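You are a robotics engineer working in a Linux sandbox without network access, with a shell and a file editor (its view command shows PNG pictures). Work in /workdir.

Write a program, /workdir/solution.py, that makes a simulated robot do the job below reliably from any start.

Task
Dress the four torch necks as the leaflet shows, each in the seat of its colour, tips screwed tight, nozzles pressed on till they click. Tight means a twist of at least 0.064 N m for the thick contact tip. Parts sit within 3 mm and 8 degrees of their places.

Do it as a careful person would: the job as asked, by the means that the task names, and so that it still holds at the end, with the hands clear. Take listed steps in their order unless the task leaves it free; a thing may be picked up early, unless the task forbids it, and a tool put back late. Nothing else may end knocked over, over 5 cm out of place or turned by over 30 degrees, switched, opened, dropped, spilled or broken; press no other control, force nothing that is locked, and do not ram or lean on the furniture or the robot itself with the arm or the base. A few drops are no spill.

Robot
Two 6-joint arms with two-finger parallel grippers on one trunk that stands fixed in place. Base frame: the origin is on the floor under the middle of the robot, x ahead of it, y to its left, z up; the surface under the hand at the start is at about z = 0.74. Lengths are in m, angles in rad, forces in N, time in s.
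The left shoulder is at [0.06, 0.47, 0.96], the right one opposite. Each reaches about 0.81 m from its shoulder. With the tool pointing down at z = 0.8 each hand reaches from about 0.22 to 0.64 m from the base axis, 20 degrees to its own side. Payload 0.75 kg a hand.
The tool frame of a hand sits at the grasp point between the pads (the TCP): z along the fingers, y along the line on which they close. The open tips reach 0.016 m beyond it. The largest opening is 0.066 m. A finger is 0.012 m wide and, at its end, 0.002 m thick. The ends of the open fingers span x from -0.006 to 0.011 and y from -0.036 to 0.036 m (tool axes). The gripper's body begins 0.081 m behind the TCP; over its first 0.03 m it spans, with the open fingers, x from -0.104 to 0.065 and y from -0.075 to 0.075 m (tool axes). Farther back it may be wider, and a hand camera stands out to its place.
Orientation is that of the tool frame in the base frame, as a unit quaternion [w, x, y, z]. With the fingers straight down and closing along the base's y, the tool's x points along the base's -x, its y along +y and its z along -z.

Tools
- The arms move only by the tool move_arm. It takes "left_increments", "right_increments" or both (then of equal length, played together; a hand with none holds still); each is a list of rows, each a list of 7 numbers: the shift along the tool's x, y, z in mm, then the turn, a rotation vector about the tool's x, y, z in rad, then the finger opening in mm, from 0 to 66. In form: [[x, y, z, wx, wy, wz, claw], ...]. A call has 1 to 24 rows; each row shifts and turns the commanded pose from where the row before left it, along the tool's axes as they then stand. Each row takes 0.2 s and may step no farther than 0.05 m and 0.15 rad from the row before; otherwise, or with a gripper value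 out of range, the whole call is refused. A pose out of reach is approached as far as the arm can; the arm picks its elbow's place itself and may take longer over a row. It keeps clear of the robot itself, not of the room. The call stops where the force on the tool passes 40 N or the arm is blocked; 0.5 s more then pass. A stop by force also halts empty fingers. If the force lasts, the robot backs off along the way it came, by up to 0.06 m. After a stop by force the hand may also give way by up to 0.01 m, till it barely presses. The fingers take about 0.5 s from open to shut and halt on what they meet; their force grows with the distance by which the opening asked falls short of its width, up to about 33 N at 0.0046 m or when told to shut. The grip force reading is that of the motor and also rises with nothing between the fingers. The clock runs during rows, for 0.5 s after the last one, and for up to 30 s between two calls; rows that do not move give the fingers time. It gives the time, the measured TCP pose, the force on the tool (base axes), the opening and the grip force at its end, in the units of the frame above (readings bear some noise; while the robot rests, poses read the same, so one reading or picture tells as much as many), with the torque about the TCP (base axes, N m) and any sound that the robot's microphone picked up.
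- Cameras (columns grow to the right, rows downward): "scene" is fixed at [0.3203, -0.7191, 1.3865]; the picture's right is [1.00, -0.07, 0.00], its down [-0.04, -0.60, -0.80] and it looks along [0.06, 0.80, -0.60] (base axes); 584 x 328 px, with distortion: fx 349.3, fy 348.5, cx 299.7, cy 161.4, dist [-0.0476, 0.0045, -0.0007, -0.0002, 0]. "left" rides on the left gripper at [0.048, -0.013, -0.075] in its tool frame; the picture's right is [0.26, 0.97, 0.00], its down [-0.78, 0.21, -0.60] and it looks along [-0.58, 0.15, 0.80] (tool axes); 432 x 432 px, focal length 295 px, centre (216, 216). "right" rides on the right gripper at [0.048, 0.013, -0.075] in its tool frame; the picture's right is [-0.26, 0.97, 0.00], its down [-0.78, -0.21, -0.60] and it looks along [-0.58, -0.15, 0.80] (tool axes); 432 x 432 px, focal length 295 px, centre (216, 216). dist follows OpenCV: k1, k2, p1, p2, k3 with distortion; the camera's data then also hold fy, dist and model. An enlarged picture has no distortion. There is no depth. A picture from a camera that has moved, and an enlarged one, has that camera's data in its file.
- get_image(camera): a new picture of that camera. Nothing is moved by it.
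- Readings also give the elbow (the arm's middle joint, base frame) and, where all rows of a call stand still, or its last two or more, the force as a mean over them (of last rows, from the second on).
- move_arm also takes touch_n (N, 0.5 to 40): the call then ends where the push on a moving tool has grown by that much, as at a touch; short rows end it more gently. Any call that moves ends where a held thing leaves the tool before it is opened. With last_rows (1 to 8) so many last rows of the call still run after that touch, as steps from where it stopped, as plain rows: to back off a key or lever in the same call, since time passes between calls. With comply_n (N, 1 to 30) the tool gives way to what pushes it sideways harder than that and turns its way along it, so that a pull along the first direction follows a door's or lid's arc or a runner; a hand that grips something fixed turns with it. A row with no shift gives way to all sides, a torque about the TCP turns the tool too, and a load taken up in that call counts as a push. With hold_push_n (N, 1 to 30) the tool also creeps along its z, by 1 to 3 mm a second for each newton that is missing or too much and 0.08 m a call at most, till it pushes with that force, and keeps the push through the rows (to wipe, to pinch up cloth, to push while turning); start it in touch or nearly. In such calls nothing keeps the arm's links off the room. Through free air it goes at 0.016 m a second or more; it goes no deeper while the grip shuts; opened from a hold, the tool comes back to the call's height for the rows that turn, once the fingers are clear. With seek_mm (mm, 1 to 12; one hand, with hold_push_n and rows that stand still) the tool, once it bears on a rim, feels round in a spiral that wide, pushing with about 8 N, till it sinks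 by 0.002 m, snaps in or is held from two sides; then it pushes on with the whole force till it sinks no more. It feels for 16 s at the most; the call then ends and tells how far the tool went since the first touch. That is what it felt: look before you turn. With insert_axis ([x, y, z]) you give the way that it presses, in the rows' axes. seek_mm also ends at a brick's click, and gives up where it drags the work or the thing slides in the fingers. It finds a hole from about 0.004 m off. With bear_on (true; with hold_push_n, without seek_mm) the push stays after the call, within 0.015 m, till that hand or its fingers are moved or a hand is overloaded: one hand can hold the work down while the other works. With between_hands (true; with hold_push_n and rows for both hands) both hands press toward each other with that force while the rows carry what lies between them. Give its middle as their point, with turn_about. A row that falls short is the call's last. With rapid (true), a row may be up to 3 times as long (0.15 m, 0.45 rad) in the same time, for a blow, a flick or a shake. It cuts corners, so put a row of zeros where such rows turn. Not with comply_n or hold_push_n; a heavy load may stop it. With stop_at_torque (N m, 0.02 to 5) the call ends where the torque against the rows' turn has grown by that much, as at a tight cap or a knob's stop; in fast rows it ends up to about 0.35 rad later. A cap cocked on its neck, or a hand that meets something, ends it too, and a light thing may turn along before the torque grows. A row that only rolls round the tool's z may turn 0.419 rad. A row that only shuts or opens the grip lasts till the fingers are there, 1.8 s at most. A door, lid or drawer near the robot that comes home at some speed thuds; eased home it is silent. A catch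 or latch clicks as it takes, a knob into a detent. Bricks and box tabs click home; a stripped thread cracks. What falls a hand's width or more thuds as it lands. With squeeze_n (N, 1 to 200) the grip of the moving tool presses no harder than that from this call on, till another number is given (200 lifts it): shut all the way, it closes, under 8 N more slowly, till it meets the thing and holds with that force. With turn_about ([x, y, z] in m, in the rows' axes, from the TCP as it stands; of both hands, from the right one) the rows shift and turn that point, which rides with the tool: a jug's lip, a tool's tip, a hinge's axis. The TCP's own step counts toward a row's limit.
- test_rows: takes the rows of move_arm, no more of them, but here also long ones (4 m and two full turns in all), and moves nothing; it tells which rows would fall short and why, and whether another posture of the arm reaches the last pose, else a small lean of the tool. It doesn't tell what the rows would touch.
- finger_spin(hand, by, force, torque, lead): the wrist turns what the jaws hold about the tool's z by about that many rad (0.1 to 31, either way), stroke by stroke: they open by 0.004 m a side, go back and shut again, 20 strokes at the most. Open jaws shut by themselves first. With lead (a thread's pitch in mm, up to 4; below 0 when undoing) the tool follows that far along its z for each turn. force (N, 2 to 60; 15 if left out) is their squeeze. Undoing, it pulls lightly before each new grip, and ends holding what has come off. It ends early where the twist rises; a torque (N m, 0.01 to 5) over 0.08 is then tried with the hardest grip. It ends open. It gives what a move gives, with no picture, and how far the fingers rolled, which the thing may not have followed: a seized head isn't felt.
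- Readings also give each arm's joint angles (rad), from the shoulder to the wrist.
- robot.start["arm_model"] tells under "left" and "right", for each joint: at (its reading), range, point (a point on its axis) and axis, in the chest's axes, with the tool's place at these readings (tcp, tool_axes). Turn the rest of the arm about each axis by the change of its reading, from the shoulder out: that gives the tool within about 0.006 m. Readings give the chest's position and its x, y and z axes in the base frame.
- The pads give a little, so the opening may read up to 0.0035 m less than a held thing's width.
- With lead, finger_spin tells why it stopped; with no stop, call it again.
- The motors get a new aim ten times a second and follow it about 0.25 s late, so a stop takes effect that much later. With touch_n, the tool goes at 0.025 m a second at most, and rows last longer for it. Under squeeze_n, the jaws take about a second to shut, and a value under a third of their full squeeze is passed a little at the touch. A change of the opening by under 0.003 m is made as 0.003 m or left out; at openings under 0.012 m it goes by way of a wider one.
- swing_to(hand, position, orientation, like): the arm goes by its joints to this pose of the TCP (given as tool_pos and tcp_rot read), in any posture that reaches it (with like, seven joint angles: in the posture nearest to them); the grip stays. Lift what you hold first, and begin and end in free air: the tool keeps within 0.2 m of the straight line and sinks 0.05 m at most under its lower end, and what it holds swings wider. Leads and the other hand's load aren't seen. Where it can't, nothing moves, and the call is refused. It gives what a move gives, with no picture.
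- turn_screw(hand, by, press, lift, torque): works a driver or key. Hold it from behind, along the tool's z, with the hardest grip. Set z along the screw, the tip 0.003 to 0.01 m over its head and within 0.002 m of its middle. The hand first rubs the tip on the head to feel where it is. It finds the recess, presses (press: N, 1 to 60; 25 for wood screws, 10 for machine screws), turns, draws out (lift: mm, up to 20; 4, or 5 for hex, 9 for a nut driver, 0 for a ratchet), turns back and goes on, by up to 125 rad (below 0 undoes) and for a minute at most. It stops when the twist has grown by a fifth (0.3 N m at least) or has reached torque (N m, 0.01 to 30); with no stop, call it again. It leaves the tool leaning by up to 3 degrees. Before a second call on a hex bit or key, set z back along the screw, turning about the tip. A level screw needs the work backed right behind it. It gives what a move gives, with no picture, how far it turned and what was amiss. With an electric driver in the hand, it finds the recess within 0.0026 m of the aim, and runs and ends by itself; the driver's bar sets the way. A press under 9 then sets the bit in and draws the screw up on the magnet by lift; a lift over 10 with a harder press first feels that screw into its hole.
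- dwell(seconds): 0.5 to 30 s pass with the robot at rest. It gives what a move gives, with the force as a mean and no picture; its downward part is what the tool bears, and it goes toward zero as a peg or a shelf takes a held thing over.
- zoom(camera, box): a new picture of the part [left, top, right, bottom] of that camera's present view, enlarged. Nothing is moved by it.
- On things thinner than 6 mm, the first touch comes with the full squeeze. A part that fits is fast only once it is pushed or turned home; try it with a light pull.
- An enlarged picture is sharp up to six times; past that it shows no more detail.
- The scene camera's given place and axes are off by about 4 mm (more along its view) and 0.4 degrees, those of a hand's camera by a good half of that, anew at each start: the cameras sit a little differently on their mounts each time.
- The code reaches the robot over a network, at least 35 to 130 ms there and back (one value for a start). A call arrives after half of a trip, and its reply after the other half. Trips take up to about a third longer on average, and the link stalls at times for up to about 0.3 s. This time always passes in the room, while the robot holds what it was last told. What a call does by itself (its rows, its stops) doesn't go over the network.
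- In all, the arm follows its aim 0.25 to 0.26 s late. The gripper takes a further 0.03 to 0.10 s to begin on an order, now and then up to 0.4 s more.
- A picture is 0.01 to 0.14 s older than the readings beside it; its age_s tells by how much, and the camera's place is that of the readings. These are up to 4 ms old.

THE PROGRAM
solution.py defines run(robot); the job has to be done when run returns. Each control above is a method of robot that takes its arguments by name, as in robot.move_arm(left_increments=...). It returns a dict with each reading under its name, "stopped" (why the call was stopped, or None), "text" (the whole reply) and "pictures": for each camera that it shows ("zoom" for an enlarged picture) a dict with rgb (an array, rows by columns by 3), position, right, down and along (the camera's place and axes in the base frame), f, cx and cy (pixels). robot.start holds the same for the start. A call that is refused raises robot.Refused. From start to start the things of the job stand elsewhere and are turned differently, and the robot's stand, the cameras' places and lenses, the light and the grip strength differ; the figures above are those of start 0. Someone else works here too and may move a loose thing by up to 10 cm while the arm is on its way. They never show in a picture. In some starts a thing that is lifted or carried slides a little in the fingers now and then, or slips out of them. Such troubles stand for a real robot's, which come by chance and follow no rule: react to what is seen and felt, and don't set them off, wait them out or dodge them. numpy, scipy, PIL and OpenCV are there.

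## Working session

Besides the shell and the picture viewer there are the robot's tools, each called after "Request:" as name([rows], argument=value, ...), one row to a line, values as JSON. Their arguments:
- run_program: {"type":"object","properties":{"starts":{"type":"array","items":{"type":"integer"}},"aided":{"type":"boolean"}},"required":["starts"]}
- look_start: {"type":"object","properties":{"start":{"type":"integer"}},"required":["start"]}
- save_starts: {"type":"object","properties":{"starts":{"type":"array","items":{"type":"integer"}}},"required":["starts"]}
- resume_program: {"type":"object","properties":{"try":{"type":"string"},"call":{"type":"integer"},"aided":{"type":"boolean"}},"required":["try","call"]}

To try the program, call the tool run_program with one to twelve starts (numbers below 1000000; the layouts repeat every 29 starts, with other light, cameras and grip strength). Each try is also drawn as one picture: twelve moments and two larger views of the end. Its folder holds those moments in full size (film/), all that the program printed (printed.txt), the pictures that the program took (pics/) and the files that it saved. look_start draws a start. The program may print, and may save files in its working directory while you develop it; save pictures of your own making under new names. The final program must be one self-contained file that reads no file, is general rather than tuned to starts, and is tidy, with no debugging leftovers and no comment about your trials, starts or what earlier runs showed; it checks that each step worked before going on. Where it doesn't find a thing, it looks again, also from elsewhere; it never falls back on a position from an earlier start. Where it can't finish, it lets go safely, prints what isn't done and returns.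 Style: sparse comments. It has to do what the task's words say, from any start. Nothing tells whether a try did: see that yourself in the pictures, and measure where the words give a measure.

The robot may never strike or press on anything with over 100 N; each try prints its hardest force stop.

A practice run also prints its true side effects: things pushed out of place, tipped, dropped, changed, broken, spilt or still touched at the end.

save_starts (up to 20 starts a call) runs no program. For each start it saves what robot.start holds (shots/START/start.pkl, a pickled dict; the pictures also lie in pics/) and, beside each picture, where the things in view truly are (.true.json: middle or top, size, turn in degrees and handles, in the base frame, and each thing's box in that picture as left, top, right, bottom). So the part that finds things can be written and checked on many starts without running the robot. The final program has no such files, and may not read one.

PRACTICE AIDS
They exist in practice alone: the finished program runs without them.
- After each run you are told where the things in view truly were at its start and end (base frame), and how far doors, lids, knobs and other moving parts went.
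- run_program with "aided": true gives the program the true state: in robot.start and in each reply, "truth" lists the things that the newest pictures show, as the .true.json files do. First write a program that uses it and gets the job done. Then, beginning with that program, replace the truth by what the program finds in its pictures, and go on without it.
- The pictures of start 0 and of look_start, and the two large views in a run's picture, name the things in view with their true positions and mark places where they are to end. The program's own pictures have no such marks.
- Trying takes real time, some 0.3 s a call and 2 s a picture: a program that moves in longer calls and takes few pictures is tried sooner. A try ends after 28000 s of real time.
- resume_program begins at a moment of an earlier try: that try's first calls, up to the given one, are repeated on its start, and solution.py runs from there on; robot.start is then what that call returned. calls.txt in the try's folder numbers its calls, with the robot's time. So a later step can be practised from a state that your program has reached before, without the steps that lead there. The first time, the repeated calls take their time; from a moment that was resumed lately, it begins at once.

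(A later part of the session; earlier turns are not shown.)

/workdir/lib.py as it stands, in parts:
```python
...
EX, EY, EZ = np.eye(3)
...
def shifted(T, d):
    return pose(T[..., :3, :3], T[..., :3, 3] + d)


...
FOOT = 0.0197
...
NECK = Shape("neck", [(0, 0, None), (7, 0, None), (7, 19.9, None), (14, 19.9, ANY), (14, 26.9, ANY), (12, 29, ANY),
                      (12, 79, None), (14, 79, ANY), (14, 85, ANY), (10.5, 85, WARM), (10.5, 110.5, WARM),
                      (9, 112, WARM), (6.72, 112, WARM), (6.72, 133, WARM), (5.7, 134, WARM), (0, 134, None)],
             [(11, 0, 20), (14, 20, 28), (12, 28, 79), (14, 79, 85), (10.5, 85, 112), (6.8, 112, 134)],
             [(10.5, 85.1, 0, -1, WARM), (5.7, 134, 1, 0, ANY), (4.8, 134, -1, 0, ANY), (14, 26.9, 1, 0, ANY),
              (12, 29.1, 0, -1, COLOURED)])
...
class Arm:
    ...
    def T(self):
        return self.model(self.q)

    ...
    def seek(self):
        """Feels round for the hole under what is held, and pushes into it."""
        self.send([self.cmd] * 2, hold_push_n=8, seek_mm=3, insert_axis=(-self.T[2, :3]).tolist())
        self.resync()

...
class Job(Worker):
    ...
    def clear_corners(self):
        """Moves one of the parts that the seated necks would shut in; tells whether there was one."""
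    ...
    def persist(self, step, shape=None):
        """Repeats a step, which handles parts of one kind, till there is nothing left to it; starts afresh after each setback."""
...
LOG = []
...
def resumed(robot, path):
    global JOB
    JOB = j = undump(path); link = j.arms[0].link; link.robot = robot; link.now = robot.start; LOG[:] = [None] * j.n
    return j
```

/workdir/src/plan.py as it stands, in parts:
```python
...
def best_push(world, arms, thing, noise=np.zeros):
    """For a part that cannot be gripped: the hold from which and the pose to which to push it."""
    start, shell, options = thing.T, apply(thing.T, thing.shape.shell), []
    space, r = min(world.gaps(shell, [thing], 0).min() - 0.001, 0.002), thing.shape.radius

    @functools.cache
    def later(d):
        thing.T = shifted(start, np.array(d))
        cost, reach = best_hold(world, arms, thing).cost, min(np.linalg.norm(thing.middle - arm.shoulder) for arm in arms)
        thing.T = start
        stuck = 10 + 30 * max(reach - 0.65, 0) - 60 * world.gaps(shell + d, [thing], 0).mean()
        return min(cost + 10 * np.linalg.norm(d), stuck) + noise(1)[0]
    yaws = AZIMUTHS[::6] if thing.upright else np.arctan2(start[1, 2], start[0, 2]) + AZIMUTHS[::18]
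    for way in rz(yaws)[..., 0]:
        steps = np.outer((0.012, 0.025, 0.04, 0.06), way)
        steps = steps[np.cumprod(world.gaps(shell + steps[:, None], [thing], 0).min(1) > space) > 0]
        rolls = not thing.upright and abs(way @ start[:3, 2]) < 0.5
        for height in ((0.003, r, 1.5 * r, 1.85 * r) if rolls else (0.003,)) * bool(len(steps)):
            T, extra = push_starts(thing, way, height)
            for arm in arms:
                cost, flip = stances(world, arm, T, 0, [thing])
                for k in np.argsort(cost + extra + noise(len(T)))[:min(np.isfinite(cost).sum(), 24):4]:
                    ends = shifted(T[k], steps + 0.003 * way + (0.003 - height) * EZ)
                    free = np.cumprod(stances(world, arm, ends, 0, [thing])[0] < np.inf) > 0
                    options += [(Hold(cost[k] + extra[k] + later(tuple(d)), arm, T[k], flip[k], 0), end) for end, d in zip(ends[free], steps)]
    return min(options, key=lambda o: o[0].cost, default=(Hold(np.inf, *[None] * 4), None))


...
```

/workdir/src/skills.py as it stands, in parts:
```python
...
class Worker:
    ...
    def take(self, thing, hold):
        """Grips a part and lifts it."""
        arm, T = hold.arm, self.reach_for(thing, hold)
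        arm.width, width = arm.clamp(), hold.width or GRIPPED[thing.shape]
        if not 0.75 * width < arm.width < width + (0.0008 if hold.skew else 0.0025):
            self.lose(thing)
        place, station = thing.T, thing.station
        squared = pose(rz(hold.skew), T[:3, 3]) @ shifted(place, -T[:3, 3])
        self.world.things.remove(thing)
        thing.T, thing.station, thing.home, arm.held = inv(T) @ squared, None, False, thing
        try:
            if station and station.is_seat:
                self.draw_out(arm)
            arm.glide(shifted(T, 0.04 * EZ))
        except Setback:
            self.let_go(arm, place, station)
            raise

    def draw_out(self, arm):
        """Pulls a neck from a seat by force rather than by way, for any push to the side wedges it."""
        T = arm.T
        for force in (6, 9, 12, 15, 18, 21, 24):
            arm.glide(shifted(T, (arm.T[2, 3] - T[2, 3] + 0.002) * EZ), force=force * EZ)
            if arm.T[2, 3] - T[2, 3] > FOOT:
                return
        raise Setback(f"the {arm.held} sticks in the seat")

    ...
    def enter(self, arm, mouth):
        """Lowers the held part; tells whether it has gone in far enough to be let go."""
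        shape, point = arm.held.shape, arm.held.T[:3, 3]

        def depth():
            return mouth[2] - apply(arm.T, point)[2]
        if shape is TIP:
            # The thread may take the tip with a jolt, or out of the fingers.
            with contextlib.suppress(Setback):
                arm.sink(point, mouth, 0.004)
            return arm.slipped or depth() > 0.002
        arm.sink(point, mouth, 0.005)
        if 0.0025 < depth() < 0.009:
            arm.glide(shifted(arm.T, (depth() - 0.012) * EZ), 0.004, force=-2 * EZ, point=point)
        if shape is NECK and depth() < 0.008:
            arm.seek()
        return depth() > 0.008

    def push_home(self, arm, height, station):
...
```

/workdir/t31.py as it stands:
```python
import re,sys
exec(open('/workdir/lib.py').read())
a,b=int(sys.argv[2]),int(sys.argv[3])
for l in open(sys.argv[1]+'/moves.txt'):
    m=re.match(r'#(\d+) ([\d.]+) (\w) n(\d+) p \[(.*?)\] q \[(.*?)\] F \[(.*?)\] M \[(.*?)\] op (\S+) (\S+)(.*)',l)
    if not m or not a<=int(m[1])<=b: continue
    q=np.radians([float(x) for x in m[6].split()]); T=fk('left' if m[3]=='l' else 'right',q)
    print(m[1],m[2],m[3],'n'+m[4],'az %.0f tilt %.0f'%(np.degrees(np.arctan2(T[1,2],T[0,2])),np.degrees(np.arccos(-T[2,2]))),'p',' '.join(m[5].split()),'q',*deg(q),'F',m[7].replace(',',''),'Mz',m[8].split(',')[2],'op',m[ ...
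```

View /workdir/runs/042_start42/film.png

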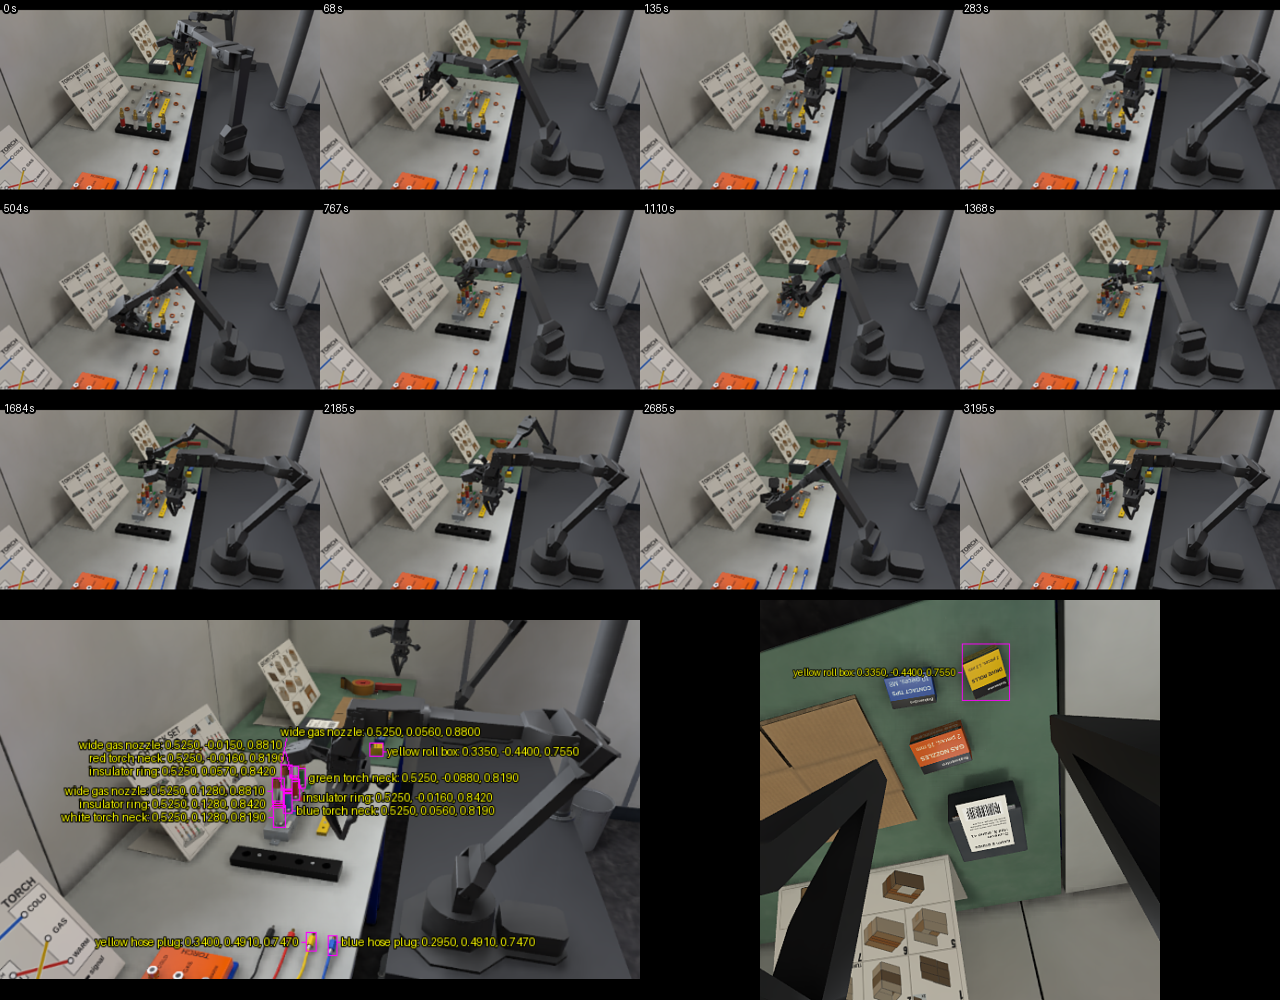

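```bash
cd /workdir && grep -E "DRAG|TAKE|SETBACK|PRESS" runs/042_start45/notes.txt | cut -c1-175 | sed -n '14,34p'; python t31.py runs/042_start45 325 336 | cut -c1-150; echo; awk -F'[# ]' '$2>=1415 && $2<=1450' runs/042_start12/notes.txt | cut -c1-130 | head -20; python t31.py runs/042_start12 1430 1442 | cut -c1-150
```

```text
#403 1099 DRAG nozzle [ 55. -77. 754.] left cost 3.8 tilt 41 az -75 op 0 skew 0.0 q [-40  55  63 -43  31  36] from [ 49. -77. 771.] to [ 92. -77. 748.]
#405 1133 !! SETBACK the nozzle has moved < reach_for push relocate clear_corners persist
#406 1134 DRAG nozzle [ 49. -78. 754.] right cost 4.2 tilt 34 az 75 op 0 skew 0.0 q [ 36  55  62  32  44 -88] from [  50. -108.  770.] to [  93. -106.  747.]
#431 1210 DRAG nozzle [ 53. -82. 754.] right cost 4.1 tilt 34 az 60 op 0 skew 0.0 q [41 55 61 19 36 -1] from [ 48. -82. 770.] to [ 91. -84. 747.]
#458 1285 DRAG nozzle [ 66. -77. 754.] right cost 3.2 tilt 34 az 75 op 0 skew 0.0 q [35 58 60 34 44 -1] from [  57. -115.  746.] to [ 67. -73. 746.]
#484 1356 TAKE nozzle [ 70. -37. 754.] left cost 1.7 tilt 27 az -93 op 34 skew 0.0 q [-34  64  45 -26  57  70]
#515 1434 TAKE tip [100.  27. 746.] left cost 0.3 tilt 27 az -12 op 18 skew 0.0 q [-41  56  62  20  37 -41]
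#546 1480 TAKE green neck [-95. 245. 811.] left cost 0.0 tilt 38 az 95 op 33 skew 0.0 q [ -41   34  101   27   74 -150]
#578 1548 TAKE red neck [ 45. 245. 811.] left cost 0.0 tilt 25 az -90 op 33 skew 0.0 q [ -9  34  93 -30  51  99]
#607 1584 TAKE red neck [ 45. 245. 812.] left cost 0.0 tilt 25 az -145 op 33 skew 0.0 q [-12  47  68 -17  81 137]
#641 1631 TAKE blue neck [-165.  245.  811.] left cost 0.0 tilt 25 az -160 op 33 skew 0.0 q [-22  18 121 -18  59 150]
#673 1666 TAKE white neck [-25. 245. 811.] left cost 0.0 tilt 25 az -65 op 33 skew 0.0 q [-13  20 119 -38  29  83]
#703 1698 TAKE ring [ 75. 179. 745.] left cost 0.0 tilt 20 az -60 op 37 skew 0.0 q [-21  43  87 -21  34  55]
#731 1730 TAKE ring [-190. -181.  745.] right cost 0.0 tilt 20 az 100 op 37 skew 0.0 q [ 50  31 112  33  32 -77]
#763 1770 TAKE ring [-86. 187. 745.] left cost 0.0 tilt 20 az 100 op 37 skew 0.0 q [ -41   37   99   15   58 -150]
#792 1810 TAKE ring [-101.  132.  745.] left cost 0.0 tilt 20 az -170 op 37 skew 0.0 q [-35  39  94 -15  60 144]
#821 1848 TAKE diffuser [   3. -269.  750.] right cost 0.0 tilt 20 az 40 op 27 skew 0.0 q [ 32  37  97   6  29 -12]
#851 1886 TAKE diffuser [-193.  -51.  750.] left cost 0.0 tilt 20 az -100 op 27 skew 0.0 q [-60  38  96 -23  31  58]
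#884 1928 TAKE diffuser [-166.  111.  750.] left cost 0.0 tilt 20 az -180 op 27 skew 0.0 q [-44  35 102 -15  57 146]
#912 1965 TAKE diffuser [ -87. -290.  750.] right cost 0.0 tilt 40 az 140 op 27 skew 0.0 q [  21   46   88   35   76 -136]
#951 2025 TAKE tip [-180.   56.  746.] left cost 0.0 tilt 5 az -123 op 19 skew 0.0 q [-55  32 106  -7  38  74]
326 909.8 r n15 az 15 tilt 1 p -200.2 -535.1 1054.7 q 0 -28 118 0 89 0 F 3.6 0.8 1.5 Mz  -0.03 op 0.066 0.1   
327 914.0 l n18 az -44 tilt 35 p 36.2 -50.6 805.9 q -46 48 71 2 26 -33 F -4.9 6.0 1.2 Mz  -0.03 op 0.0201 0.1   
329 915.4 l n2 az -45 tilt 35 p 35.6 -51.9 805.8 q -46 48 71 2 26 -32 F -5.4 4.8 1.4 Mz  0.03 op 0.0 23.0  : 200 
330 916.6 l n3 az -46 tilt 37 p 43.3 -63.9 797.4 q -46 51 67 0 25 -29 F -6.0 5.3 2.5 Mz  0.02 op 0.0 22.5   
331 917.6 l n2 az -47 tilt 37 p 43.5 -64.2 796.9 q -46 51 67 -1 25 -29 F -5.6 4.6 1.5 Mz  0.02 op 0.0 22.8   
332 918.6 l n2 az -47 tilt 37 p 44.5 -64.8 796.4 q -46 51 66 -1 25 -29 F -6.3 5.8 2.3 Mz  0.04 op 0.0 22.1   
333 919.7 l n3 az -46 tilt 37 p 50.1 -69.8 785.5 q -46 54 63 0 26 -29 F -5.5 7.9 1.6 Mz  -0.03 op 0.0 22.7   
334 925.1 l n24 az -45 tilt 37 p 86.1 -69.4 765.3 q -44 62 51 -2 30 -28 F -7.4 6.7 2.1 Mz  -0.03 op 0.0 22.3   
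335 926.5 l n4 az -45 tilt 36 p 94. -70.3 762.1 q -43 65 46 -2 33 -27 F -5.8 5.6 1.6 Mz  0.01 op 0.0 23.6   
336 928.5 l n7 az -44 tilt 36 p 92.5 -68.8 797.2 q -43 60 48 -1 36 -27 F 8.9 -7.3 -3.1 Mz  0.03 op 0.0 22.9   

#1436 2759 !! SETBACK stopped in row 18 (left hand): the force on the tool passed its limit at 40 N (the readings are from after t
#1436 2759 RECOVER
#1438 2762 SCREW the white seat
#1442 2769   locate target 0.77/280 [-0.5  0.2  0.5]
#1442 2769   confirm tip 0.96/128 proud 0.22 home False
1430 2743.1 l n22 az -106 tilt 89 p -0.5 113.1 900.6 q -16 59 64 90 -90 -56 F -6.4 0.0 2.1 Mz  0.13 op 0.0086 33.0   
1431 2745.2 l n2 az -106 tilt 89 p -0.4 113. 900.6 q -16 59 64 90 -90 -56 F -2.0 1.3 0.2 Mz  0.07 op 0.0259 0.1  : 200 
1432 2750.5 l n24 az 29 tilt 91 p -7.7 104.1 902.7 q -57 57 68 -88 -88 57 F -3.3 6.6 2.3 Mz  -0.12 op 0.0259 0.0   
1433 2751.5 l n2 az 29 tilt 90 p -8. 104.3 899. q -57 58 68 -88 -88 57 F -1.8 3.1 2.2 Mz  -0.07 op 0.0259 0.0   
1434 2753.5 l n2 az 30 tilt 91 p -8. 104.3 898.9 q -57 58 68 -88 -88 57 F -1.5 2.0 3.1 Mz  -0.02 op 0.0112 11.9  : 12 
1435 2755.0 l n2 az 29 tilt 91 p -8. 104.2 898.9 q -57 58 68 -88 -88 57 F -1.3 3.2 3.2 Mz  -0.02 op 0.0108 30.0  : 200 
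1436 2759.1 l n21 az -76 tilt 90 p -0.5 114.5 898. q -19 45 97 64 -70 -34 F 3.6 -1.4 -0.7 Mz  -0.11 op 0.0097 30.5   stopped in row 18 (left hand): th
1437 2760.3 l n2 az -76 tilt 89 p -0.8 114.2 897.3 q -19 45 97 64 -70 -33 F 2.5 -1.4 -1.4 Mz  0.0 op 0.0216 0.0  : 200 
1438 2761.9 l n5 az -76 tilt 90 p -12.4 157.9 903.2 q -14 41 104 67 -74 -31 F 4.1 -0.8 -3.9 Mz  0.09 op 0.0216 0.0   
1439 2767.6 l n24 az 29 tilt 91 p -41.3 82.5 950.8 q -62 52 68 -90 -92 56 F -3.7 6.1 2.5 Mz  -0.12 op 0.0256 0.1   
1440 2768.8 l n3 az 30 tilt 91 p -42.2 84.8 896.1 q -62 58 67 -90 -92 57 F -2.8 5.5 2.9 Mz  -0.13 op 0.0256 0.1   
```

```bash
cd /workdir && awk -F'[# ]' '$2>=240 && $2<=320' runs/042_start29/notes.txt | cut -c1-150 | head -40; python t31.py runs/042_start29 258 276 | cut -c1-150; echo; awk -F'[# ]' '$2>=1270 && $2<=1370' runs/042_start42/notes.txt | cut -c1-150 | head -30
```

```text
#240 451   letgo [ 45. 245. 744.] err [-2.2  1.9  1.2] op 0.023 clicks 0
#244 454   confirm red neck 0.77/956 proud 0.12 home True
#244 454 TAKE red neck [ 45. 245. 811.] left cost 0.0 tilt 38 az 40 op 33 skew 0.0 q [ -35   46   77   48   57 -107]
#247 462   refit neck 0.72/495 [-1.6  3.   0.2]
#253 471   width 23.0
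#254 471   hand neck 0.79/435 [ 0.6  0.2 -0.6 -0.1  4.2  0.1] 
#255 471   hand neck 0.85/735 [ -0.1   0.   -0.  -24.   -4.8 -29.6] yaw 92.4
#255 471 PUT red neck the red seat left az 0 q [-45  54  59  -7  31   8]
#259 478   hand neck 0.82/629 [ 0.3  0.  -0.1 -0.8  2.2  0.6] 
#260 478   hand neck 0.81/736 [-0.1  0.   0.1 13.7 -1.1 17.9] yaw -1.3
#260 478   locate target 0.62/53 [-0.3 -1.   0.1]
#266 486   sink [ 1.1  0.3 -2.3] F [-6.5, 7.3, 1.6] op 0.023
#267 493   seek [ 3.2 -4.  -4.9] F [-0.4, 1.2, 1.0]
#270 494   hand neck 0.88/637 [ -2.6   0.2   1.6  -4.  -62.6   2.9] 
#271 494   hand neck 0.80/734 [  0.    0.    0.  -21.8   0.6 -31.6] yaw 94.3
#271 494   locate target 0.50/74 [-0.1 -0.4  0. ]
#271 494 !! SETBACK out of reach < follow glide put next_neck persist
#271 494 RECOVER
#273 497   hand neck 0.90/410 [ -12.4    0.5    6.4   -9.2 -281.5    4.6] 
#274 497   hand neck 0.92/665 [ 0.1 -0.   0.  -0.9  1.1 -3.6] yaw -175.9
#274 497 PUT red neck the holder left az 235 q [-25  41  80  12  44 -38]
#278 504   hand neck 0.90/594 [ 0.1  0.  -0.1  0.5  0.1 -0.2] 
#279 504   hand neck 0.87/667 [-0.  -0.   0.   6.1 -0.  17.7] yaw -126.2
#283 509   sink [-1.7  0.1 -5.6] F [-4.4, 2.7, -1.9] op 0.0232
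#285 512   letgo [ 45. 245. 744.] err [-1.9  0.2  1.3] op 0.023 clicks 0
#289 514   confirm red neck 0.77/931 proud 1.15 home True
#289 514 TAKE red neck [ 45. 245. 812.] left cost 0.0 tilt 38 az 20 op 33 skew 0.0 q [-33  39  90  54  39 -97]
#291 519   refit neck 0.75/492 [ 0.7  0.7 -0.9]
#301 532   width 23.0
#302 532   hand neck 0.81/436 [  0.9  -0.4   0.5   8.1 -18.4  -6.2] 
#303 532   hand neck 0.87/736 [ -0.1   0.    0.  -21.3  -1.8 -27.5] yaw -122.9
#303 532 PUT red neck the red seat left az 180 q [-49  55  57  15  34 -26]
#307 538   hand neck 0.83/634 [ 0.2  0.  -0.1 -0.4  1.7  0.3] 
#308 538   hand neck 0.86/736 [-0.1  0.1  0.  12.6 -4.2 18.4] yaw 178.9
#308 538   locate target 0.39/28 [-0.  -0.3  0.2]
#317 549   sink [-1.1  1.4 -1. ] F [-5.7, 6.5, 1.1] op 0.023
#318 568   seek [  3.2  -1.8 -18.4] F [1.3, -6.1, 5.7]
#319 569   letgo [  0. -36. 752.] err [ 2.  -0.5  0.3] op 0.023 clicks 0
261 480.4 l n3 az -50 tilt 36 p -0.3 -35.3 838.9 q -45 52 59 -5 33 4 F 7.6 -5.8 -3.5 Mz  -0.05 op 0.023 32.1   
262 481.4 l n2 az -50 tilt 37 p 0.3 -36.7 840.4 q -46 52 59 -5 33 5 F -6.1 7.6 -0.2 Mz  0.02 op 0.023 31.9   
263 482.5 l n2 az -50 tilt 37 p -0.2 -37.1 838.4 q -46 52 58 -5 33 4 F -4.8 4.9 -0.3 Mz  0.02 op 0.023 31.8   
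264 483.5 l n2 az -50 tilt 37 p -0.6 -37.4 838.5 q -46 52 58 -5 33 4 F -0.8 2.3 -2.5 Mz  0.09 op 0.023 32.2   
265 484.9 l n4 az -50 tilt 36 p -0.2 -36.8 833.5 q -46 53 58 -5 33 4 F -6.3 7.3 0.4 Mz  0.05 op 0.023 31.8   
266 486.0 l n2 az -50 tilt 36 p 0.1 -36.5 833. q -46 53 58 -4 33 4 F -6.5 7.3 1.6 Mz  -0.09 op 0.023 32.3   
267 493.1 l n2 az -50 tilt 38 p 1.3 -39.3 828. q -46 53 60 -5 29 6 F -0.4 1.2 1.0 Mz  -0.12 op 0.023 31.9  hold_push_n: 8, seek_mm: 3, insert_axis: [0
268 494.3 l n3 az -50 tilt 35 p -1.9 -34.4 829.4 q -46 53 58 -5 34 4 F 3.1 -2.8 -8.7 Mz  -0.21 op 0.0232 32.7   
272 496.8 l n5 az -50 tilt 32 p -7.6 -28.2 833.1 q -46 52 57 -4 40 3 F 13.0 -14.0 -14.5 Mz  0.01 op 0.0232 32.3   
275 502.3 l n15 az -1 tilt 20 p 53. 244.1 866.9 q -24 35 79 10 48 -36 F -1.7 0.9 -0.8 Mz  -0.05 op 0.0232 32.6   
276 503.7 l n4 az 3 tilt 18 p 47.7 244.2 833.1 q -25 38 80 12 46 -37 F 0.7 0.7 0.4 Mz  -0.04 op 0.0232 32.1   

#1270 2286 TAKE tip [-49.  78. 746.] left cost 2.2 tilt 49 az 20 op 30 skew -0.7 q [ -57   56   74   60   60 -117]
#1274 2299   table tip 0.79/98 [2.3 1.2 2.9]
#1283 2311 !! SETBACK the tip is not where it was seen < lose take relocate fetch next_part
#1283 2311   width 13.0
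#1283 2311 RECOVER
#1303 2342 SURVEY [('n', -155, -252), ('n', -83, -155), ('n', -57, -85), ('n', -62, -19), ('t', -50, 76)] leaflet [165.  17.]
#1303 2342 INSPECT tip [-50.  76. 746.]
#1306 2352   table tip 0.94/105 [-0.5 -0.3 11.4]
#1306 2352   table tip 0.55/105 [-0.7  0.1 10.2]
#1306 2352 TAKE tip [-51.  76. 746.] left cost 0.9 tilt 44 az 19 op 22 skew -0.3 q [ -55   54   74   54   57 -111]
#1308 2357   table tip 0.79/97 [  1.2   0.8 -14.9]
#1318 2370 !! SETBACK the tip is not where it was seen < lose take relocate fetch next_part
#1318 2370   width 13.6
#1318 2370 RECOVER
#1338 2401 SURVEY [('n', -83, -155), ('n', -155, -252), ('n', -57, -85), ('n', -67, -20), ('t', -51, 75)] leaflet [165.  17.]
#1338 2401 INSPECT tip [-51.  75. 746.]
#1341 2414   table tip 0.96/99 [ 0.   0.9 -1.3]
#1341 2414   table tip 0.56/105 [ 0.2  0.8 -7. ]
#1341 2414 TAKE tip [-51.  76. 746.] left cost 1.0 tilt 38 az 34 op 18 skew 0.0 q [-55  60  60  41  70  70]
#1344 2422   table tip 0.60/97 [  0.4   1.5 -25.5]
#1353 2434   width 11.0
#1353 2434 SETDOWN tip
#1354 2434   hand tip 0.84/63 [ -0.3   0.3  -1.1   1.6 -54.5  -1.9] 
#1360 2448   sink [-1.1 -0.1 -0.7] F [-2.3, 1.4, 3.9] op 0.011
#1360 2448   letgo [-201.   79.  746.] err [-1.2  0.1 -0.9] op 0.011 clicks 0
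#1362 2450 INSPECT tip [-214.   68.  746.]
#1364 2453   table tip 0.93/105 [-1.1  0.4  9.2]
#1364 2453 TAKE tip [-215.   68.  746.] left cost 0.0 tilt 5 az -139 op 19 skew 0.0 q [-53  39  91  -8  53  89]
#1366 2458   table tip 0.64/99 [1.1 1.4 2.6]
```

```bash
cd /workdir && python - <<'E'
s=open('src/skills.py').read()
s=s.replace('''                self.draw_out(arm)
''','''                self.draw_out(arm, FOOT)
''').replace("def draw_out(self, arm):","def draw_out(self, arm, depth):").replace("if arm.T[2, 3] - T[2, 3] > FOOT:","if arm.T[2, 3] - T[2, 3] > depth:")
s=s.replace('''        if shape is NECK and depth() < 0.008:
            arm.seek()
        return depth() > 0.008
''','''        if shape is not NECK or depth() > 0.008:
            return depth() > 0.008
        arm.seek()
        if 0.0035 < depth() < 0.006:
            self.draw_out(arm, depth())
        return depth() > 0.006
''')
open('src/skills.py','w').write(s)
s=open('src/plan.py').read()
s=s.replace("ends = shifted(T[k], steps + 0.003 * way + (0.003 - height) * EZ)","ends = shifted(T[k], steps + 0.003 * way - min(height - 0.003, 0.003) * EZ)")
open('src/plan.py','w').write(s)
E
cat > r2.py <<'E'

def run(robot):
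    try:
        job = resumed(robot, STATE)
        n = [0]
        def step():
            n[0] += 1
            return n[0] < 7 and job.clear_corners()
        job.persist(step)
    except Exception:
        traceback.print_exc(file=sys.stdout)
    print('cpu %.0f' % time.process_time(), 'calls', len(LOG))
STATE = '/workdir/runs/042_start45/state0071.pkl'
E
./mk r2.py; ls runs/042_start45/state00*; sed -n 70,73p runs/042_start45/calls.txt | cut -c1-100; grep -h "seek \[" runs/04*/notes.txt runs/038*/notes.txt | awk '{print $0}' | sed 's/.*seek \[\(.*\)\] F.*/\1/' | awk '{printf "%.0f ", $3}'
```

```text
runs/042_start45/state0071.pkl
runs/042_start45/state0096.pkl
70 139.0 s move_arm
71 139.1 s get_image
72 174.4 s move_arm
73 175.4 s move_arm
-20 -18 -17 -18 -18 -20 -18 -19 -18 -18 -18 -17 -18 -18 -18 -19 -18 -20 -4 -18 -18 -18 -19 -20 -21 -5 -18 -19 -19 -18 -19 -20 -17 -20 -2 -19 -18 -18 -20 -17 -18 -18 -18 -18 -18 -18 -17 -18 -22 -17 -19 -15 -20 
```

Request:
resume_program(try="042_start45", call=71)

```text
start 45: the program ran to its end; ended at 324 s after 78 calls; force stops 0; side effects: none; picture: runs/043_start45/film.png
truly, at the start (base frame, m): white torch neck middle [0.45, 0.315, 0.811], turned -70.0 degrees; insulator ring middle [0.374, 0.202, 0.745], turned -112.0 degrees; gas diffuser middle [0.388, -0.22, 0.749], turned 86.0 degrees; blue torch neck middle [0.31, 0.315, 0.811], turned -125.0 degrees; insulator ring middle [0.285, -0.112, 0.745], turned -120.0 degrees; gas diffuser middle [0.31, 0.181, 0.749], turned 6.0 degrees; red torch neck middle [0.52, 0.315, 0.811], turned -30.0 degrees; insulator ring middle [0.549, 0.249, 0.745], turned 159.0 degrees; gas diffuser middle [0.478, -0.199, 0.749], turned -91.0 degrees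; green torch neck middle [0.38, 0.315, 0.811], turned -90.0 degrees; insulator ring middle [0.389, 0.257, 0.745], turned 167.0 degrees; gas diffuser middle [0.282, 0.019, 0.749], turned -31.0 degrees; thick contact tip middle [0.295, 0.125, 0.746], turned -123.0 degrees; wide gas nozzle middle [0.528, -0.005, 0.754], turned 79.0 degrees; thick contact tip middle [0.553, -0.147, 0.746], turned -148.0 degrees; wide gas nozzle middle [0.357, -0.171, 0.754], turned 174.0 degrees
truly, at the end (base frame, m): white torch neck middle [0.45, 0.315, 0.811], turned -70.0 degrees; insulator ring middle [0.374, 0.202, 0.745], turned -112.0 degrees; gas diffuser middle [0.388, -0.22, 0.749], turned 86.0 degrees; blue torch neck middle [0.31, 0.315, 0.811], turned -125.0 degrees; gas diffuser middle [0.31, 0.181, 0.749], turned 6.0 degrees; red torch neck middle [0.52, 0.315, 0.811], turned -30.0 degrees; insulator ring middle [0.549, 0.249, 0.745], turned 159.0 degrees; gas diffuser middle [0.478, -0.199, 0.749], turned -91.0 degrees; green torch neck middle [0.38, 0.315, 0.811], turned -90.0 degrees; gas diffuser middle [0.282, 0.019, 0.749], turned -31.0 degrees; thick contact tip middle [0.295, 0.125, 0.746], turned -123.0 degrees; wide gas nozzle middle [0.357, -0.081, 0.754], turned 30.0 degrees; thick contact tip middle [0.553, -0.147, 0.746], turned -148.0 degrees; thick contact tip middle [0.263, 0.077, 0.746], turned -69.0 degrees; wide gas nozzle middle [0.567, -0.219, 0.754], turned -104.0 degrees; thick contact tip middle [0.409, 0.001, 0.746], turned -116.0 degrees
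cpu 106 calls 149
```

```bash
cd /workdir && grep -E "DRAG|TAKE|SETBACK|PRESS|letgo" runs/043_start45/notes.txt | cut -c1-175; sed -i 's/state0071/state0222/' r2.py; ./mk r2.py; ls runs/042_start45/state0222.pkl
```

```text
#71 139 DRAG nozzle [ 54. -76. 754.] left cost 3.8 tilt 34 az -45 op 0 skew 0.0 q [-47  54  64   2  26 -33] from [ 51. -76. 770.] to [ 78. -82. 767.]
#96 212 TAKE nozzle [ 80. -78. 754.] left cost 1.7 tilt 32 az -74 op 34 skew 0.0 q [-38  65  44 -25  45  84]
#118 268   letgo [-131. -123.  754.] err [ 0.2 -1.4 -0.8] op 0.0274 clicks 0
#126 286 TAKE tip [100.  27. 746.] left cost 0.3 tilt 27 az -13 op 18 skew 0.0 q [-41  56  62  20  37 -41]
#143 314   letgo [-230.    2.  746.] err [-0.2  0.3 -0.7] op 0.0109 clicks 0
runs/042_start45/state0222.pkl
```

Request:
resume_program(try="042_start45", call=222)

```text
start 45: the program ran to its end; ended at 827 s after 112 calls; force stops 0; side effects: none; picture: runs/044_start45/film.png
truly, at the start (base frame, m): white torch neck middle [0.45, 0.315, 0.811], turned -70.0 degrees; insulator ring middle [0.374, 0.202, 0.745], turned -112.0 degrees; gas diffuser middle [0.388, -0.22, 0.749], turned 86.0 degrees; blue torch neck middle [0.31, 0.315, 0.811], turned -125.0 degrees; insulator ring middle [0.285, -0.112, 0.745], turned -120.0 degrees; gas diffuser middle [0.31, 0.181, 0.749], turned 6.0 degrees; red torch neck middle [0.52, 0.315, 0.811], turned -30.0 degrees; insulator ring middle [0.549, 0.249, 0.745], turned 159.0 degrees; gas diffuser middle [0.478, -0.199, 0.749], turned -91.0 degrees; green torch neck middle [0.38, 0.315, 0.811], turned -90.0 degrees; insulator ring middle [0.389, 0.257, 0.745], turned 167.0 degrees; gas diffuser middle [0.282, 0.019, 0.749], turned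 -31.0 degrees; thick contact tip middle [0.295, 0.125, 0.746], turned -123.0 degrees; wide gas nozzle middle [0.528, -0.005, 0.754], turned 79.0 degrees; thick contact tip middle [0.553, -0.147, 0.746], turned -148.0 degrees; wide gas nozzle middle [0.357, -0.171, 0.754], turned 174.0 degrees
truly, at the end (base frame, m): white torch neck middle [0.45, 0.315, 0.811], turned -70.0 degrees; insulator ring middle [0.374, 0.202, 0.745], turned -112.0 degrees; gas diffuser middle [0.388, -0.22, 0.749], turned 86.0 degrees; blue torch neck middle [0.31, 0.315, 0.811], turned -125.0 degrees; gas diffuser middle [0.31, 0.181, 0.749], turned 6.0 degrees; red torch neck middle [0.52, 0.315, 0.811], turned -30.0 degrees; insulator ring middle [0.549, 0.249, 0.745], turned 159.0 degrees; green torch neck middle [0.38, 0.315, 0.811], turned -90.0 degrees; gas diffuser middle [0.282, 0.019, 0.749], turned -31.0 degrees; thick contact tip middle [0.295, 0.125, 0.746], turned -123.0 degrees; wide gas nozzle middle [0.357, -0.171, 0.754], turned 174.0 degrees; thick contact tip middle [0.254, -0.039, 0.746], turned 170.0 degrees; wide gas nozzle middle [0.567, -0.219, 0.754], turned -104.0 degrees; thick contact tip middle [0.409, 0.001, 0.746], turned -116.0 degrees; blue tip box middle [0.28, -0.488, 0.752], turned -96.0 degrees; yellow roll box middle [0.285, -0.39, 0.755], turned -82.0 degrees
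cpu 116 calls 334
```

```bash
cd /workdir && grep -E "DRAG|TAKE|SETBACK|PRESS|letgo" runs/044_start45/notes.txt | cut -c1-175; cat src/bench.py src/find.py
```

```text
#222 581 DRAG nozzle [ 56. -82. 754.] right cost 3.6 tilt 34 az 45 op 0 skew 0.0 q [44 54 63  1 32 30] from [ 52. -82. 770.] to [ 95. -81. 767.]
#247 651 DRAG nozzle [ 71. -84. 754.] left cost 2.6 tilt 34 az -75 op 0 skew 0.0 q [-37  60  56 -32  38  -1] from [ 71. -46. 746.] to [ 71. -89. 746.]
#273 721 TAKE nozzle [  67. -117.  754.] right cost 2.1 tilt 44 az 93 op 34 skew 0.0 q [ 28  64  52  50  59 -78]
#298 760   letgo [-245. -281.  754.] err [2.2 1.7 8. ] op 0.0274 clicks 0
#305 776 TAKE tip [100.  27. 746.] left cost 0.3 tilt 27 az -12 op 18 skew 0.0 q [-41  56  62  21  37 -42]
#326 806   letgo [-217. -129.  746.] err [-0.6  0.1 -1. ] op 0.0109 clicks 0


def fixture_costs(view):
    """Model points of the yellow tip rest and of the labels, each with a map of the distance to its colour."""
    r, g, b = np.moveaxis(view.rgb, -1, 0)
    top = view.rgb.max(-1) + 10
    yellow = (np.minimum(r, g) - b) / top > 0.4
    label = ((b - r) / top > 0.25) | (((r - g) / top > 0.4) & ((g - b) / top < 0.12)) | ((g - np.maximum(r, b)) / top > 0.18)
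    rest = [(-0.115 + x, y, TIP_REST[1, 2]) for x in (-0.01, 0.01) for y in np.linspace(-0.09, 0.09, 14)]
    labels = [c + (x, y, 0) for c in LABELS for x in (-0.003, 0.003) for y in (-0.014, 0, 0.014)]
    around = [c + (x, y, 0) for c in LABELS for x, y in ((0.018, 0.015), (0.018, -0.015), (0, 0.036))]
    out = []
    for X, mask in ((rest, yellow), (labels, label), (around, ~(label | yellow))):
        d = np.minimum(cv2.distanceTransform((~mask).astype(np.uint8), cv2.DIST_L2, 3), 12)
        d[view.blocked > 0] = 7
        out.append((np.array(X), d))
    return out


def mismatch(view, costs, R, p):
    """The mean colour distance, in pixels, for each of many moves of the fixtures."""
    total = 0
    for X, d in costs:
        uv = view.project(np.einsum("kij,nj->kni", R, X) + p[:, None])
        total = total + np.where(view.free(uv, False), view.sample(d, uv), 7).sum(1)
    return total / sum(len(X) for X, _ in costs)


def search_fixtures(view):
    """The pose of the fixtures in the frame of the view, and the mismatch."""
    costs, best = fixture_costs(view), (None, np.inf)
    centre = view.on_plane(np.array([[view.w / 2, view.h / 2.5]]), TABLE)[0] * (1, 1, 0)
    grid = np.arange(-0.36, 0.361, 0.009)
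    p = centre + np.stack(np.meshgrid(grid, grid, [0]), -1).reshape(-1, 3)
    for yaw in np.arange(-0.6, 0.61, 0.06):
        c = mismatch(view, costs, np.broadcast_to(rz(yaw), (len(p), 3, 3)), p)
        if c.min() < best[1]:
            best = pose(rz(yaw), p[c.argmin()]), c.min()
    return best


def turn_to_fixtures(view, span):
    """Turns the camera until the colours of the fixtures lie where the model has them."""
    costs, eye, w = fixture_costs(view), view.T[:3, 3], np.zeros(3)
    for span, n in ((span, 15), (span / 7, 7)):
        g = np.linspace(-span, span, n)
        W = w + np.stack(np.meshgrid(g, g, g), -1).reshape(-1, 3)
        R = Rotation.from_rotvec(W).as_matrix()
        w = W[(mismatch(view, costs, R, eye - R @ eye) + 15 * (W ** 2).sum(1)).argmin()]
    view.T = pose(rot(-w) @ view.T[:3, :3], eye)


def fit_fixtures(view, hidden, reaches, spread):
    """Fits the camera's pose to the fixtures' edges; gives the information, or None where the fit is poor."""
    start, x = view.T, np.zeros(6)
    E = fixture_edges(start[:3, 3])
    E = E[~hidden(E[:, :3], start[:3, 3])]
    for reach in reaches:
        i, uv, n = view.find_edges(E, reach, nudged(start, x))
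        if len(i) < 40:
            return None
        x, r, H = solve(lambda y: ((view.project(E[i, :3], nudged(start, y)) - uv) * n).sum(1),
                        x, spread, 0, max(0.5, reach / 3), 3)
    view.quality = (np.abs(r) < 0.7).sum(), np.mean(np.abs(r) < 0.7)
    if view.quality[0] < 60 or view.quality[1] < 0.55:
        return None
    view.T = nudged(start, x)
    return H


def find_leaflet(views):
    """Triangulates the print on the leaflet and lays a plane through it."""
    sift, marks, points = cv2.SIFT_create(500), [], []
    for v in views:
        far = v.on_plane(np.stack(np.meshgrid(np.arange(v.w), np.arange(v.h)), -1), TABLE)[..., 0] > 0.12
        keys, looks = sift.detectAndCompute(np.clip(v.rgb.mean(2), 0, 255).astype(np.uint8), np.uint8(far & (v.blocked == 0)))
        if len(keys) > 20:
            marks.append((v.T[:3, 3], unit(v.rays(np.array([k.pt for k in keys]) + 0.5)), looks))
    for k, (eye, rays, looks) in enumerate(marks):
        for other_eye, other_rays, other_looks in marks[:k]:
            pairs = [(a.queryIdx, a.trainIdx) for a, b in cv2.BFMatcher().knnMatch(looks, other_looks, 2) if a.distance < 0.75 * b.distance]
            if pairs:
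                a, b, gap = rays[np.array(pairs)[:, 0]], other_rays[np.array(pairs)[:, 1]], other_eye - eye
                n = np.cross(a, b)
                size = np.maximum(np.linalg.norm(n, axis=1), 1e-6)
                X = eye + a * ((np.cross(gap, b) * n).sum(1) / size ** 2)[:, None]
                points += list(X[(size > 0.15) & (np.abs(n @ gap) < 0.002 * size) & (X[:, 2] > TABLE + 0.015) & (X[:, 0] > 0.1)])
    if len(points) < 60:
        return None
    P, best = np.array(points), []
    for a, b, c in np.random.default_rng(0).choice(P, (400, 3)):
        n = np.cross(b - a, c - a)
        if np.linalg.norm(n) > 1e-4 and abs(unit(n)[0]) > 0.6:
            best = max(best, P[np.abs((P - a) @ unit(n)) < 0.003], key=len)
    if len(best) < 50:
        return None
    middle = best.mean(0)
    n = np.linalg.svd(best - middle, full_matrices=False)[2][2]
    n *= -np.sign(n[0])
    R, slope = rz(np.arctan2(-n[1], -n[0])), np.arccos(n[2])
    T = pose(R, middle - (middle[2] - TABLE) * (EZ + R[:, 0] / np.tan(slope)))
    y = np.sort(apply(inv(T), best)[:, 1])
    left = leaflet_side(views, T, slope, min(y[2], y[-3] - LEAFLET_WIDTH), max(y[-3], y[2] + LEAFLET_WIDTH))
    return Leaflet(T, left - 0.004, left + LEAFLET_WIDTH + 0.004, slope)


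def leaflet_side(views, T, slope, lo, hi):
    """Where, between lo and hi, the bright board begins."""
    y, up = np.meshgrid(np.arange(lo - 0.01, hi + 0.01, 0.002), np.arange(0.02, 0.13, 0.005))
    X, steps, n = apply(T, np.dstack([up * np.cos(slope), y, up * np.sin(slope)])), 0, round(LEAFLET_WIDTH / 0.002)
    for v in views:
        uv = v.project(X)
        seen = v.free(uv.reshape(-1, 2)).reshape(y.shape) & (v.depth(X) > 0.05)
        light = np.where(seen, np.log(v.sample(v.rgb, uv).mean(-1) + 12), np.nan)
        steps = steps + np.nansum(np.clip(light[:, 2:] - light[:, :-2], -0.15, 0.15), 0)
    return y[0, 1 + np.argmax(steps[:-n] - steps[n:])]


def warmth(rgb):
    """How much each pixel looks like copper or like the orange of the rings."""
    r, g, b = np.moveaxis(rgb, -1, 0)
    hue = (g - b) / np.maximum(r - b, 1)
    return np.clip(((r - b) / (r + 12) - 0.16) / 0.16, 0, 1) * np.clip((0.68 - hue) / 0.08, 0, 1) * np.clip((hue - 0.06) / 0.06, 0, 1)


class Overview:
    """Maps of a patch of the table, merged from several views: warmth, lightness and detail at a given height."""

    CELL = 0.0015

    def __init__(self, world, views, area, floor=TABLE):
        self.floor, self.sources = floor, []
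        self.xy = np.stack(np.meshgrid(*(np.arange(a, b, self.CELL) for a, b in area.T), indexing="ij"), -1)
        solids = [world.leaflet.corners] + [corners(*b) for b in world.boxes[:4] if b[1, 2] > floor + 0.002]
        solids += [apply(t.T, t.shape.shell) for t in world.things if t.station is not None]
        for v in views:
            free = 1 - v.covered(solids)
            grey = np.log(v.rgb.mean(2) + 12)
            light = grey - np.log(cv2.medianBlur(np.clip(v.rgb.mean(2), 0, 255).astype(np.uint8), 51) + np.float32(12))
            smooth = cv2.GaussianBlur(grey, (0, 0), 0.8)
            detail = cv2.dilate(smooth, np.ones((5, 5))) - cv2.erode(smooth, np.ones((5, 5)))
            layers = [warmth(v.rgb), np.clip(2.5 * light, -1, 1), np.clip(6 * detail - 0.4, 0, 1), np.ones_like(grey)]
            self.sources.append((v, (np.dstack(layers) * free[..., None]).astype(np.float32)))

    def at(self, height):
        X = np.dstack([self.xy, np.full(self.xy.shape[:2], self.floor + height)])
        total = np.zeros(X.shape[:2] + (4,), np.float32)
        for v, layers in self.sources:
            d = v.T[:3, 3] - X
            weight = (d[..., 2] ** 2 / (d ** 2).sum(-1)) ** 2 * (v.depth(X) > 0.05)
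            total += v.sample(layers, v.project(X), cv2.BORDER_CONSTANT) * weight[..., None].astype(np.float32)
        return total[..., :3] / (total[..., 3:] + 0.02), np.minimum(total[..., 3] * 10, 1)


def band(u, v, u0, u1, r0, r1):
    return (u > u0) & (u < u1) & (np.abs(v) < r0 + (r1 - r0) * (u - u0) / (u1 - u0))


def patterns(shape, upright, yaw):
    """Height and terms (map, weight, region) that tell a part in the maps; regions are given in mm."""
    x, y = np.meshgrid(*[1e3 * Overview.CELL * np.arange(-n, n + 1) for n in [int((shape.length / 2 + 0.02) / Overview.CELL)] * 2],
                       indexing="ij")
    r, u, v = np.hypot(x, y), x * np.cos(yaw) + y * np.sin(yaw), y * np.cos(yaw) - x * np.sin(yaw)
    if shape is RING:
        return 0.009, [(0, 1, (r > 11) & (r < 15)), (0, -0.6, r < 7), (0, -0.6, (r > 19) & (r < 23))]
    if shape is DIFFUSER and upright:
        return 0.019, [(1, 0.9, (r > 7.5) & (r < 10)), (1, -0.5, r < 6.3), (1, -0.4, (r > 11.3) & (r < 13.5)), (0, -1, r < 11)]
    if shape is NOZZLE and upright:
        return 0.06, [(0, 1, (r > 8) & (r < 11)), (0, -1, (r > 17) & (r < 21))]
    if shape is TIP:
        return 0.006, [(0, 1, band(u, v, -16, 16, 4.5, 4.5)), (0, -1.5, band(u, v, -23, 23, 12, 12) & ~band(u, v, -19, 19, 8, 8))]
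    if shape is NOZZLE:
        cone = band(u, v, 13, 32, 12, 9)
        return 0.013, [(0, 0.7, cone), (0, -0.7, band(u, v, -5, 40, 20, 17) & ~band(u, v, 9, 36, 16, 13)),
                       (2, 0.4, band(u, v, -32, 8, 12, 12))]
    half, radius = 500 * shape.length, 1e3 * shape.radius
    return shape.radius, [(2, 0.9, band(u, v, -half, half, radius, radius)), (0, -1, band(u, v, -half, half, radius, radius)),
                          (2, -0.9, band(u, v, -half - 12, half + 12, radius + 12, radius + 12)
                           & ~band(u, v, -half - 6, half + 6, radius + 6, radius + 6))]


def resting(shape, upright, xy, yaw, floor=TABLE):
    """The pose of a part with its middle over xy; a lying one points its top toward yaw."""
    if upright:
        return pose(p=(*xy, floor))
    R = rz(yaw) @ ry(np.pi / 2)
    return pose(R, np.array((*xy, floor + shape.radius)) - R[:, 2] * shape.length / 2)


def candidates(overview, shape, upright):
    """The likeliest poses of a kind of part, each with its score."""
    yaws = [0] if upright else np.arange(0, 6.28 if shape is NOZZLE else 3.14, np.pi / 12)
    maps, scores = overview.at(patterns(shape, upright, 0)[0])[0], []
    for yaw in yaws:
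        terms = patterns(shape, upright, yaw)[1]
        scores.append(sum(cv2.filter2D(maps[..., k].copy(), -1, sum(w * m / m.sum() for i, w, m in terms if i == k).astype(np.float32),
                                       borderType=cv2.BORDER_CONSTANT) for k in {t[0] for t in terms}))
    best, turn_of = np.max(scores, 0), np.argmax(scores, 0)
    peaks = np.argwhere((best >= cv2.dilate(best, np.ones((13, 13)))) & (best > 0.3))
    return sorted(((best[i, j], resting(shape, upright, overview.xy[i, j], yaws[turn_of[i, j]], overview.floor)) for i, j in peaks),
                  key=lambda c: -c[0])[:12]


# Kinds of part and whether they stand: as they are laid out, and as they may fall.
USUAL = ((RING, True), (NOZZLE, False), (DIFFUSER, True), (TIP, False))
FALLEN = ((NECK, False), (NOZZLE, True), (DIFFUSER, False))


def clearness(world, view, thing):
    X, eye = apply(thing.T, thing.shape.shell[::5]), view.T[:3, 3]
    seen = view.free(view.project(X)) & (view.depth(X) > 0.05) & ~world.hidden(X, eye)
    return seen.mean() ** 2 / np.linalg.norm(thing.middle - eye)


def is_taken(world, thing):
    axis = apply(thing.T, np.outer((0.25, 0.5, 0.75), thing.shape.length * EZ))
    return world.gaps(axis, world.phantoms).min() < 0.4 * min(thing.shape.radius, thing.shape.length / 2)


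def verified(world, views, overview, shape, upright):
    """The candidates for a kind of part, fitted to their edges, each with its merit; the best first."""
    found = []
    for score, T in candidates(overview, shape, upright):
        thing = Thing(shape, T)
        afloat = overview.floor > TABLE and box_distance(thing.middle * (1, 1, 0) + 0.76 * EZ, *RAIL) > 0
        if not afloat and not is_taken(world, thing):
            best = sorted(views, key=lambda v: -clearness(world, v, thing))[:3]
            fitted, share, _ = fit_on_table(shape, T, [sight(world, v) for v in best], (4, 2, 1.5), False)
            thing.T = fitted if share > 0.4 else T
            doubts = sum(g.shape is shape and np.linalg.norm(g.middle - thing.middle) < 0.012 for g in world.ghosts)
            found.append((score + share - 0.15 * doubts, thing))
    return sorted(found, key=lambda f: -f[0])


def find_parts(world, views, needed):
    """Adds the loose parts that the views show with the needed merit, up to four of a kind."""
    rail = RAIL[:, :2] + [[-0.03], [0.03]]
    for area, floor, kinds in ((WORK_AREA, TABLE, USUAL + FALLEN), (rail, RAIL_TOP, USUAL + FALLEN)):
        overview = None
        for shape, upright in kinds:
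            if world.missing(shape):
                overview = overview or Overview(world, views, area, floor)
                for merit, thing in verified(world, views, overview, shape, upright):
                    if merit > needed and world.missing(shape) and not is_taken(world, thing):
                        thing.turn_known &= merit > 1.2
                        world.things.append(thing)


def colour_of(world, views, points):
    """The hue shares of the points that points(eye) gives, over all views that show them."""
    seen = [np.zeros((0, 3))]
    for v in views:
        X = points(v.T[:3, 3])
        X = X[v.free(v.project(X)) & (v.depth(X) > 0.05) & ~world.hidden(X, v.T[:3, 3])]
        if len(X):
            seen.append(v.sample(v.rgb, v.project(X)))
    seen = np.vstack(seen)
    if len(seen) < 6:
        raise Setback("a colour cannot be seen")
    return np.median(seen / seen.sum(1, keepdims=True), 0)


def read_colours(world, views):
    """Names the seats by their labels and gives each neck the name of the label that is most like it."""
    names = {"white": (1, 1, 1), "red": (4, 1, 1), "green": (1, 2.5, 1.3), "blue": (1, 1.8, 4)}
    necks = [t for t in world.things if t.shape is NECK]
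    labels = [colour_of(world, views, lambda eye: c + np.outer((-0.01, 0, 0.01), EY)) for c in LABELS]
    sleeves = [colour_of(world, views, lambda eye: apply(t.T, np.outer((0.036, 0.044, 0.052, 0.06), EZ))
                         + 0.0135 * unit((eye - t.middle) * (1, 1, 0))) for t in necks]

    def pairs(a, b):
        return zip(*linear_sum_assignment(np.linalg.norm(np.array(a)[:, None] - np.array(b), axis=-1)))
    for i, j in pairs(labels, [np.divide(c, sum(c)) for c in names.values()]):
        world.seats[i].colour = list(names)[j]
    for i, j in pairs(sleeves, labels):
        necks[i].colour = world.seats[j].colour
```

```bash
cd /workdir && grep -l "finger_spin\|stop_at_torque" *.py src*/*.py runs/*/calls.txt runs/*/solution.py 2>/dev/null | head -30; ls *.md notes* 2>/dev/null; ls runs | head -60 | tr '\n' ' '; df -h . | tail -1
```

```text
src_old3/arm.py
src_old3/skills.py
runs/035_start2/calls.txt
runs/029_start0/solution.py
runs/029_start2/solution.py
runs/030_start0/solution.py
runs/031_start0/solution.py
runs/032_start0/solution.py
runs/033_start0/solution.py
runs/033_start2/solution.py
runs/035_start2/solution.py
002_start1 003_start0 004_start0 005_start0 006_start0 006_start3 007_start0 007_start2 007_start9 008_start0 008_start2 009_start0 010_start0 011_start0 011_start2 012_start0 013_start0 013_start5 014_start0 015_start0 016_start0 017_start0 018_start0 019_start0 020_start0 021_start0 022_start0 023_start0 024_start0 025_start0 026_start1 027_start1 028_start12 028_start14 028_start17 028_start2 028_start4 028_start5 028_start7 028_start9 029_start0 029_start2 030_start0 031_start0 032_start0 033_start0 033_start2 034_start2 035_start2 036_start0 036_start1 036_start4 036_start5 037_start1 037_start12 037_start13 037_start16 037_start3 037_start4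 037_start6 /dev/vda        252G  9.9G   72G  13% /
```

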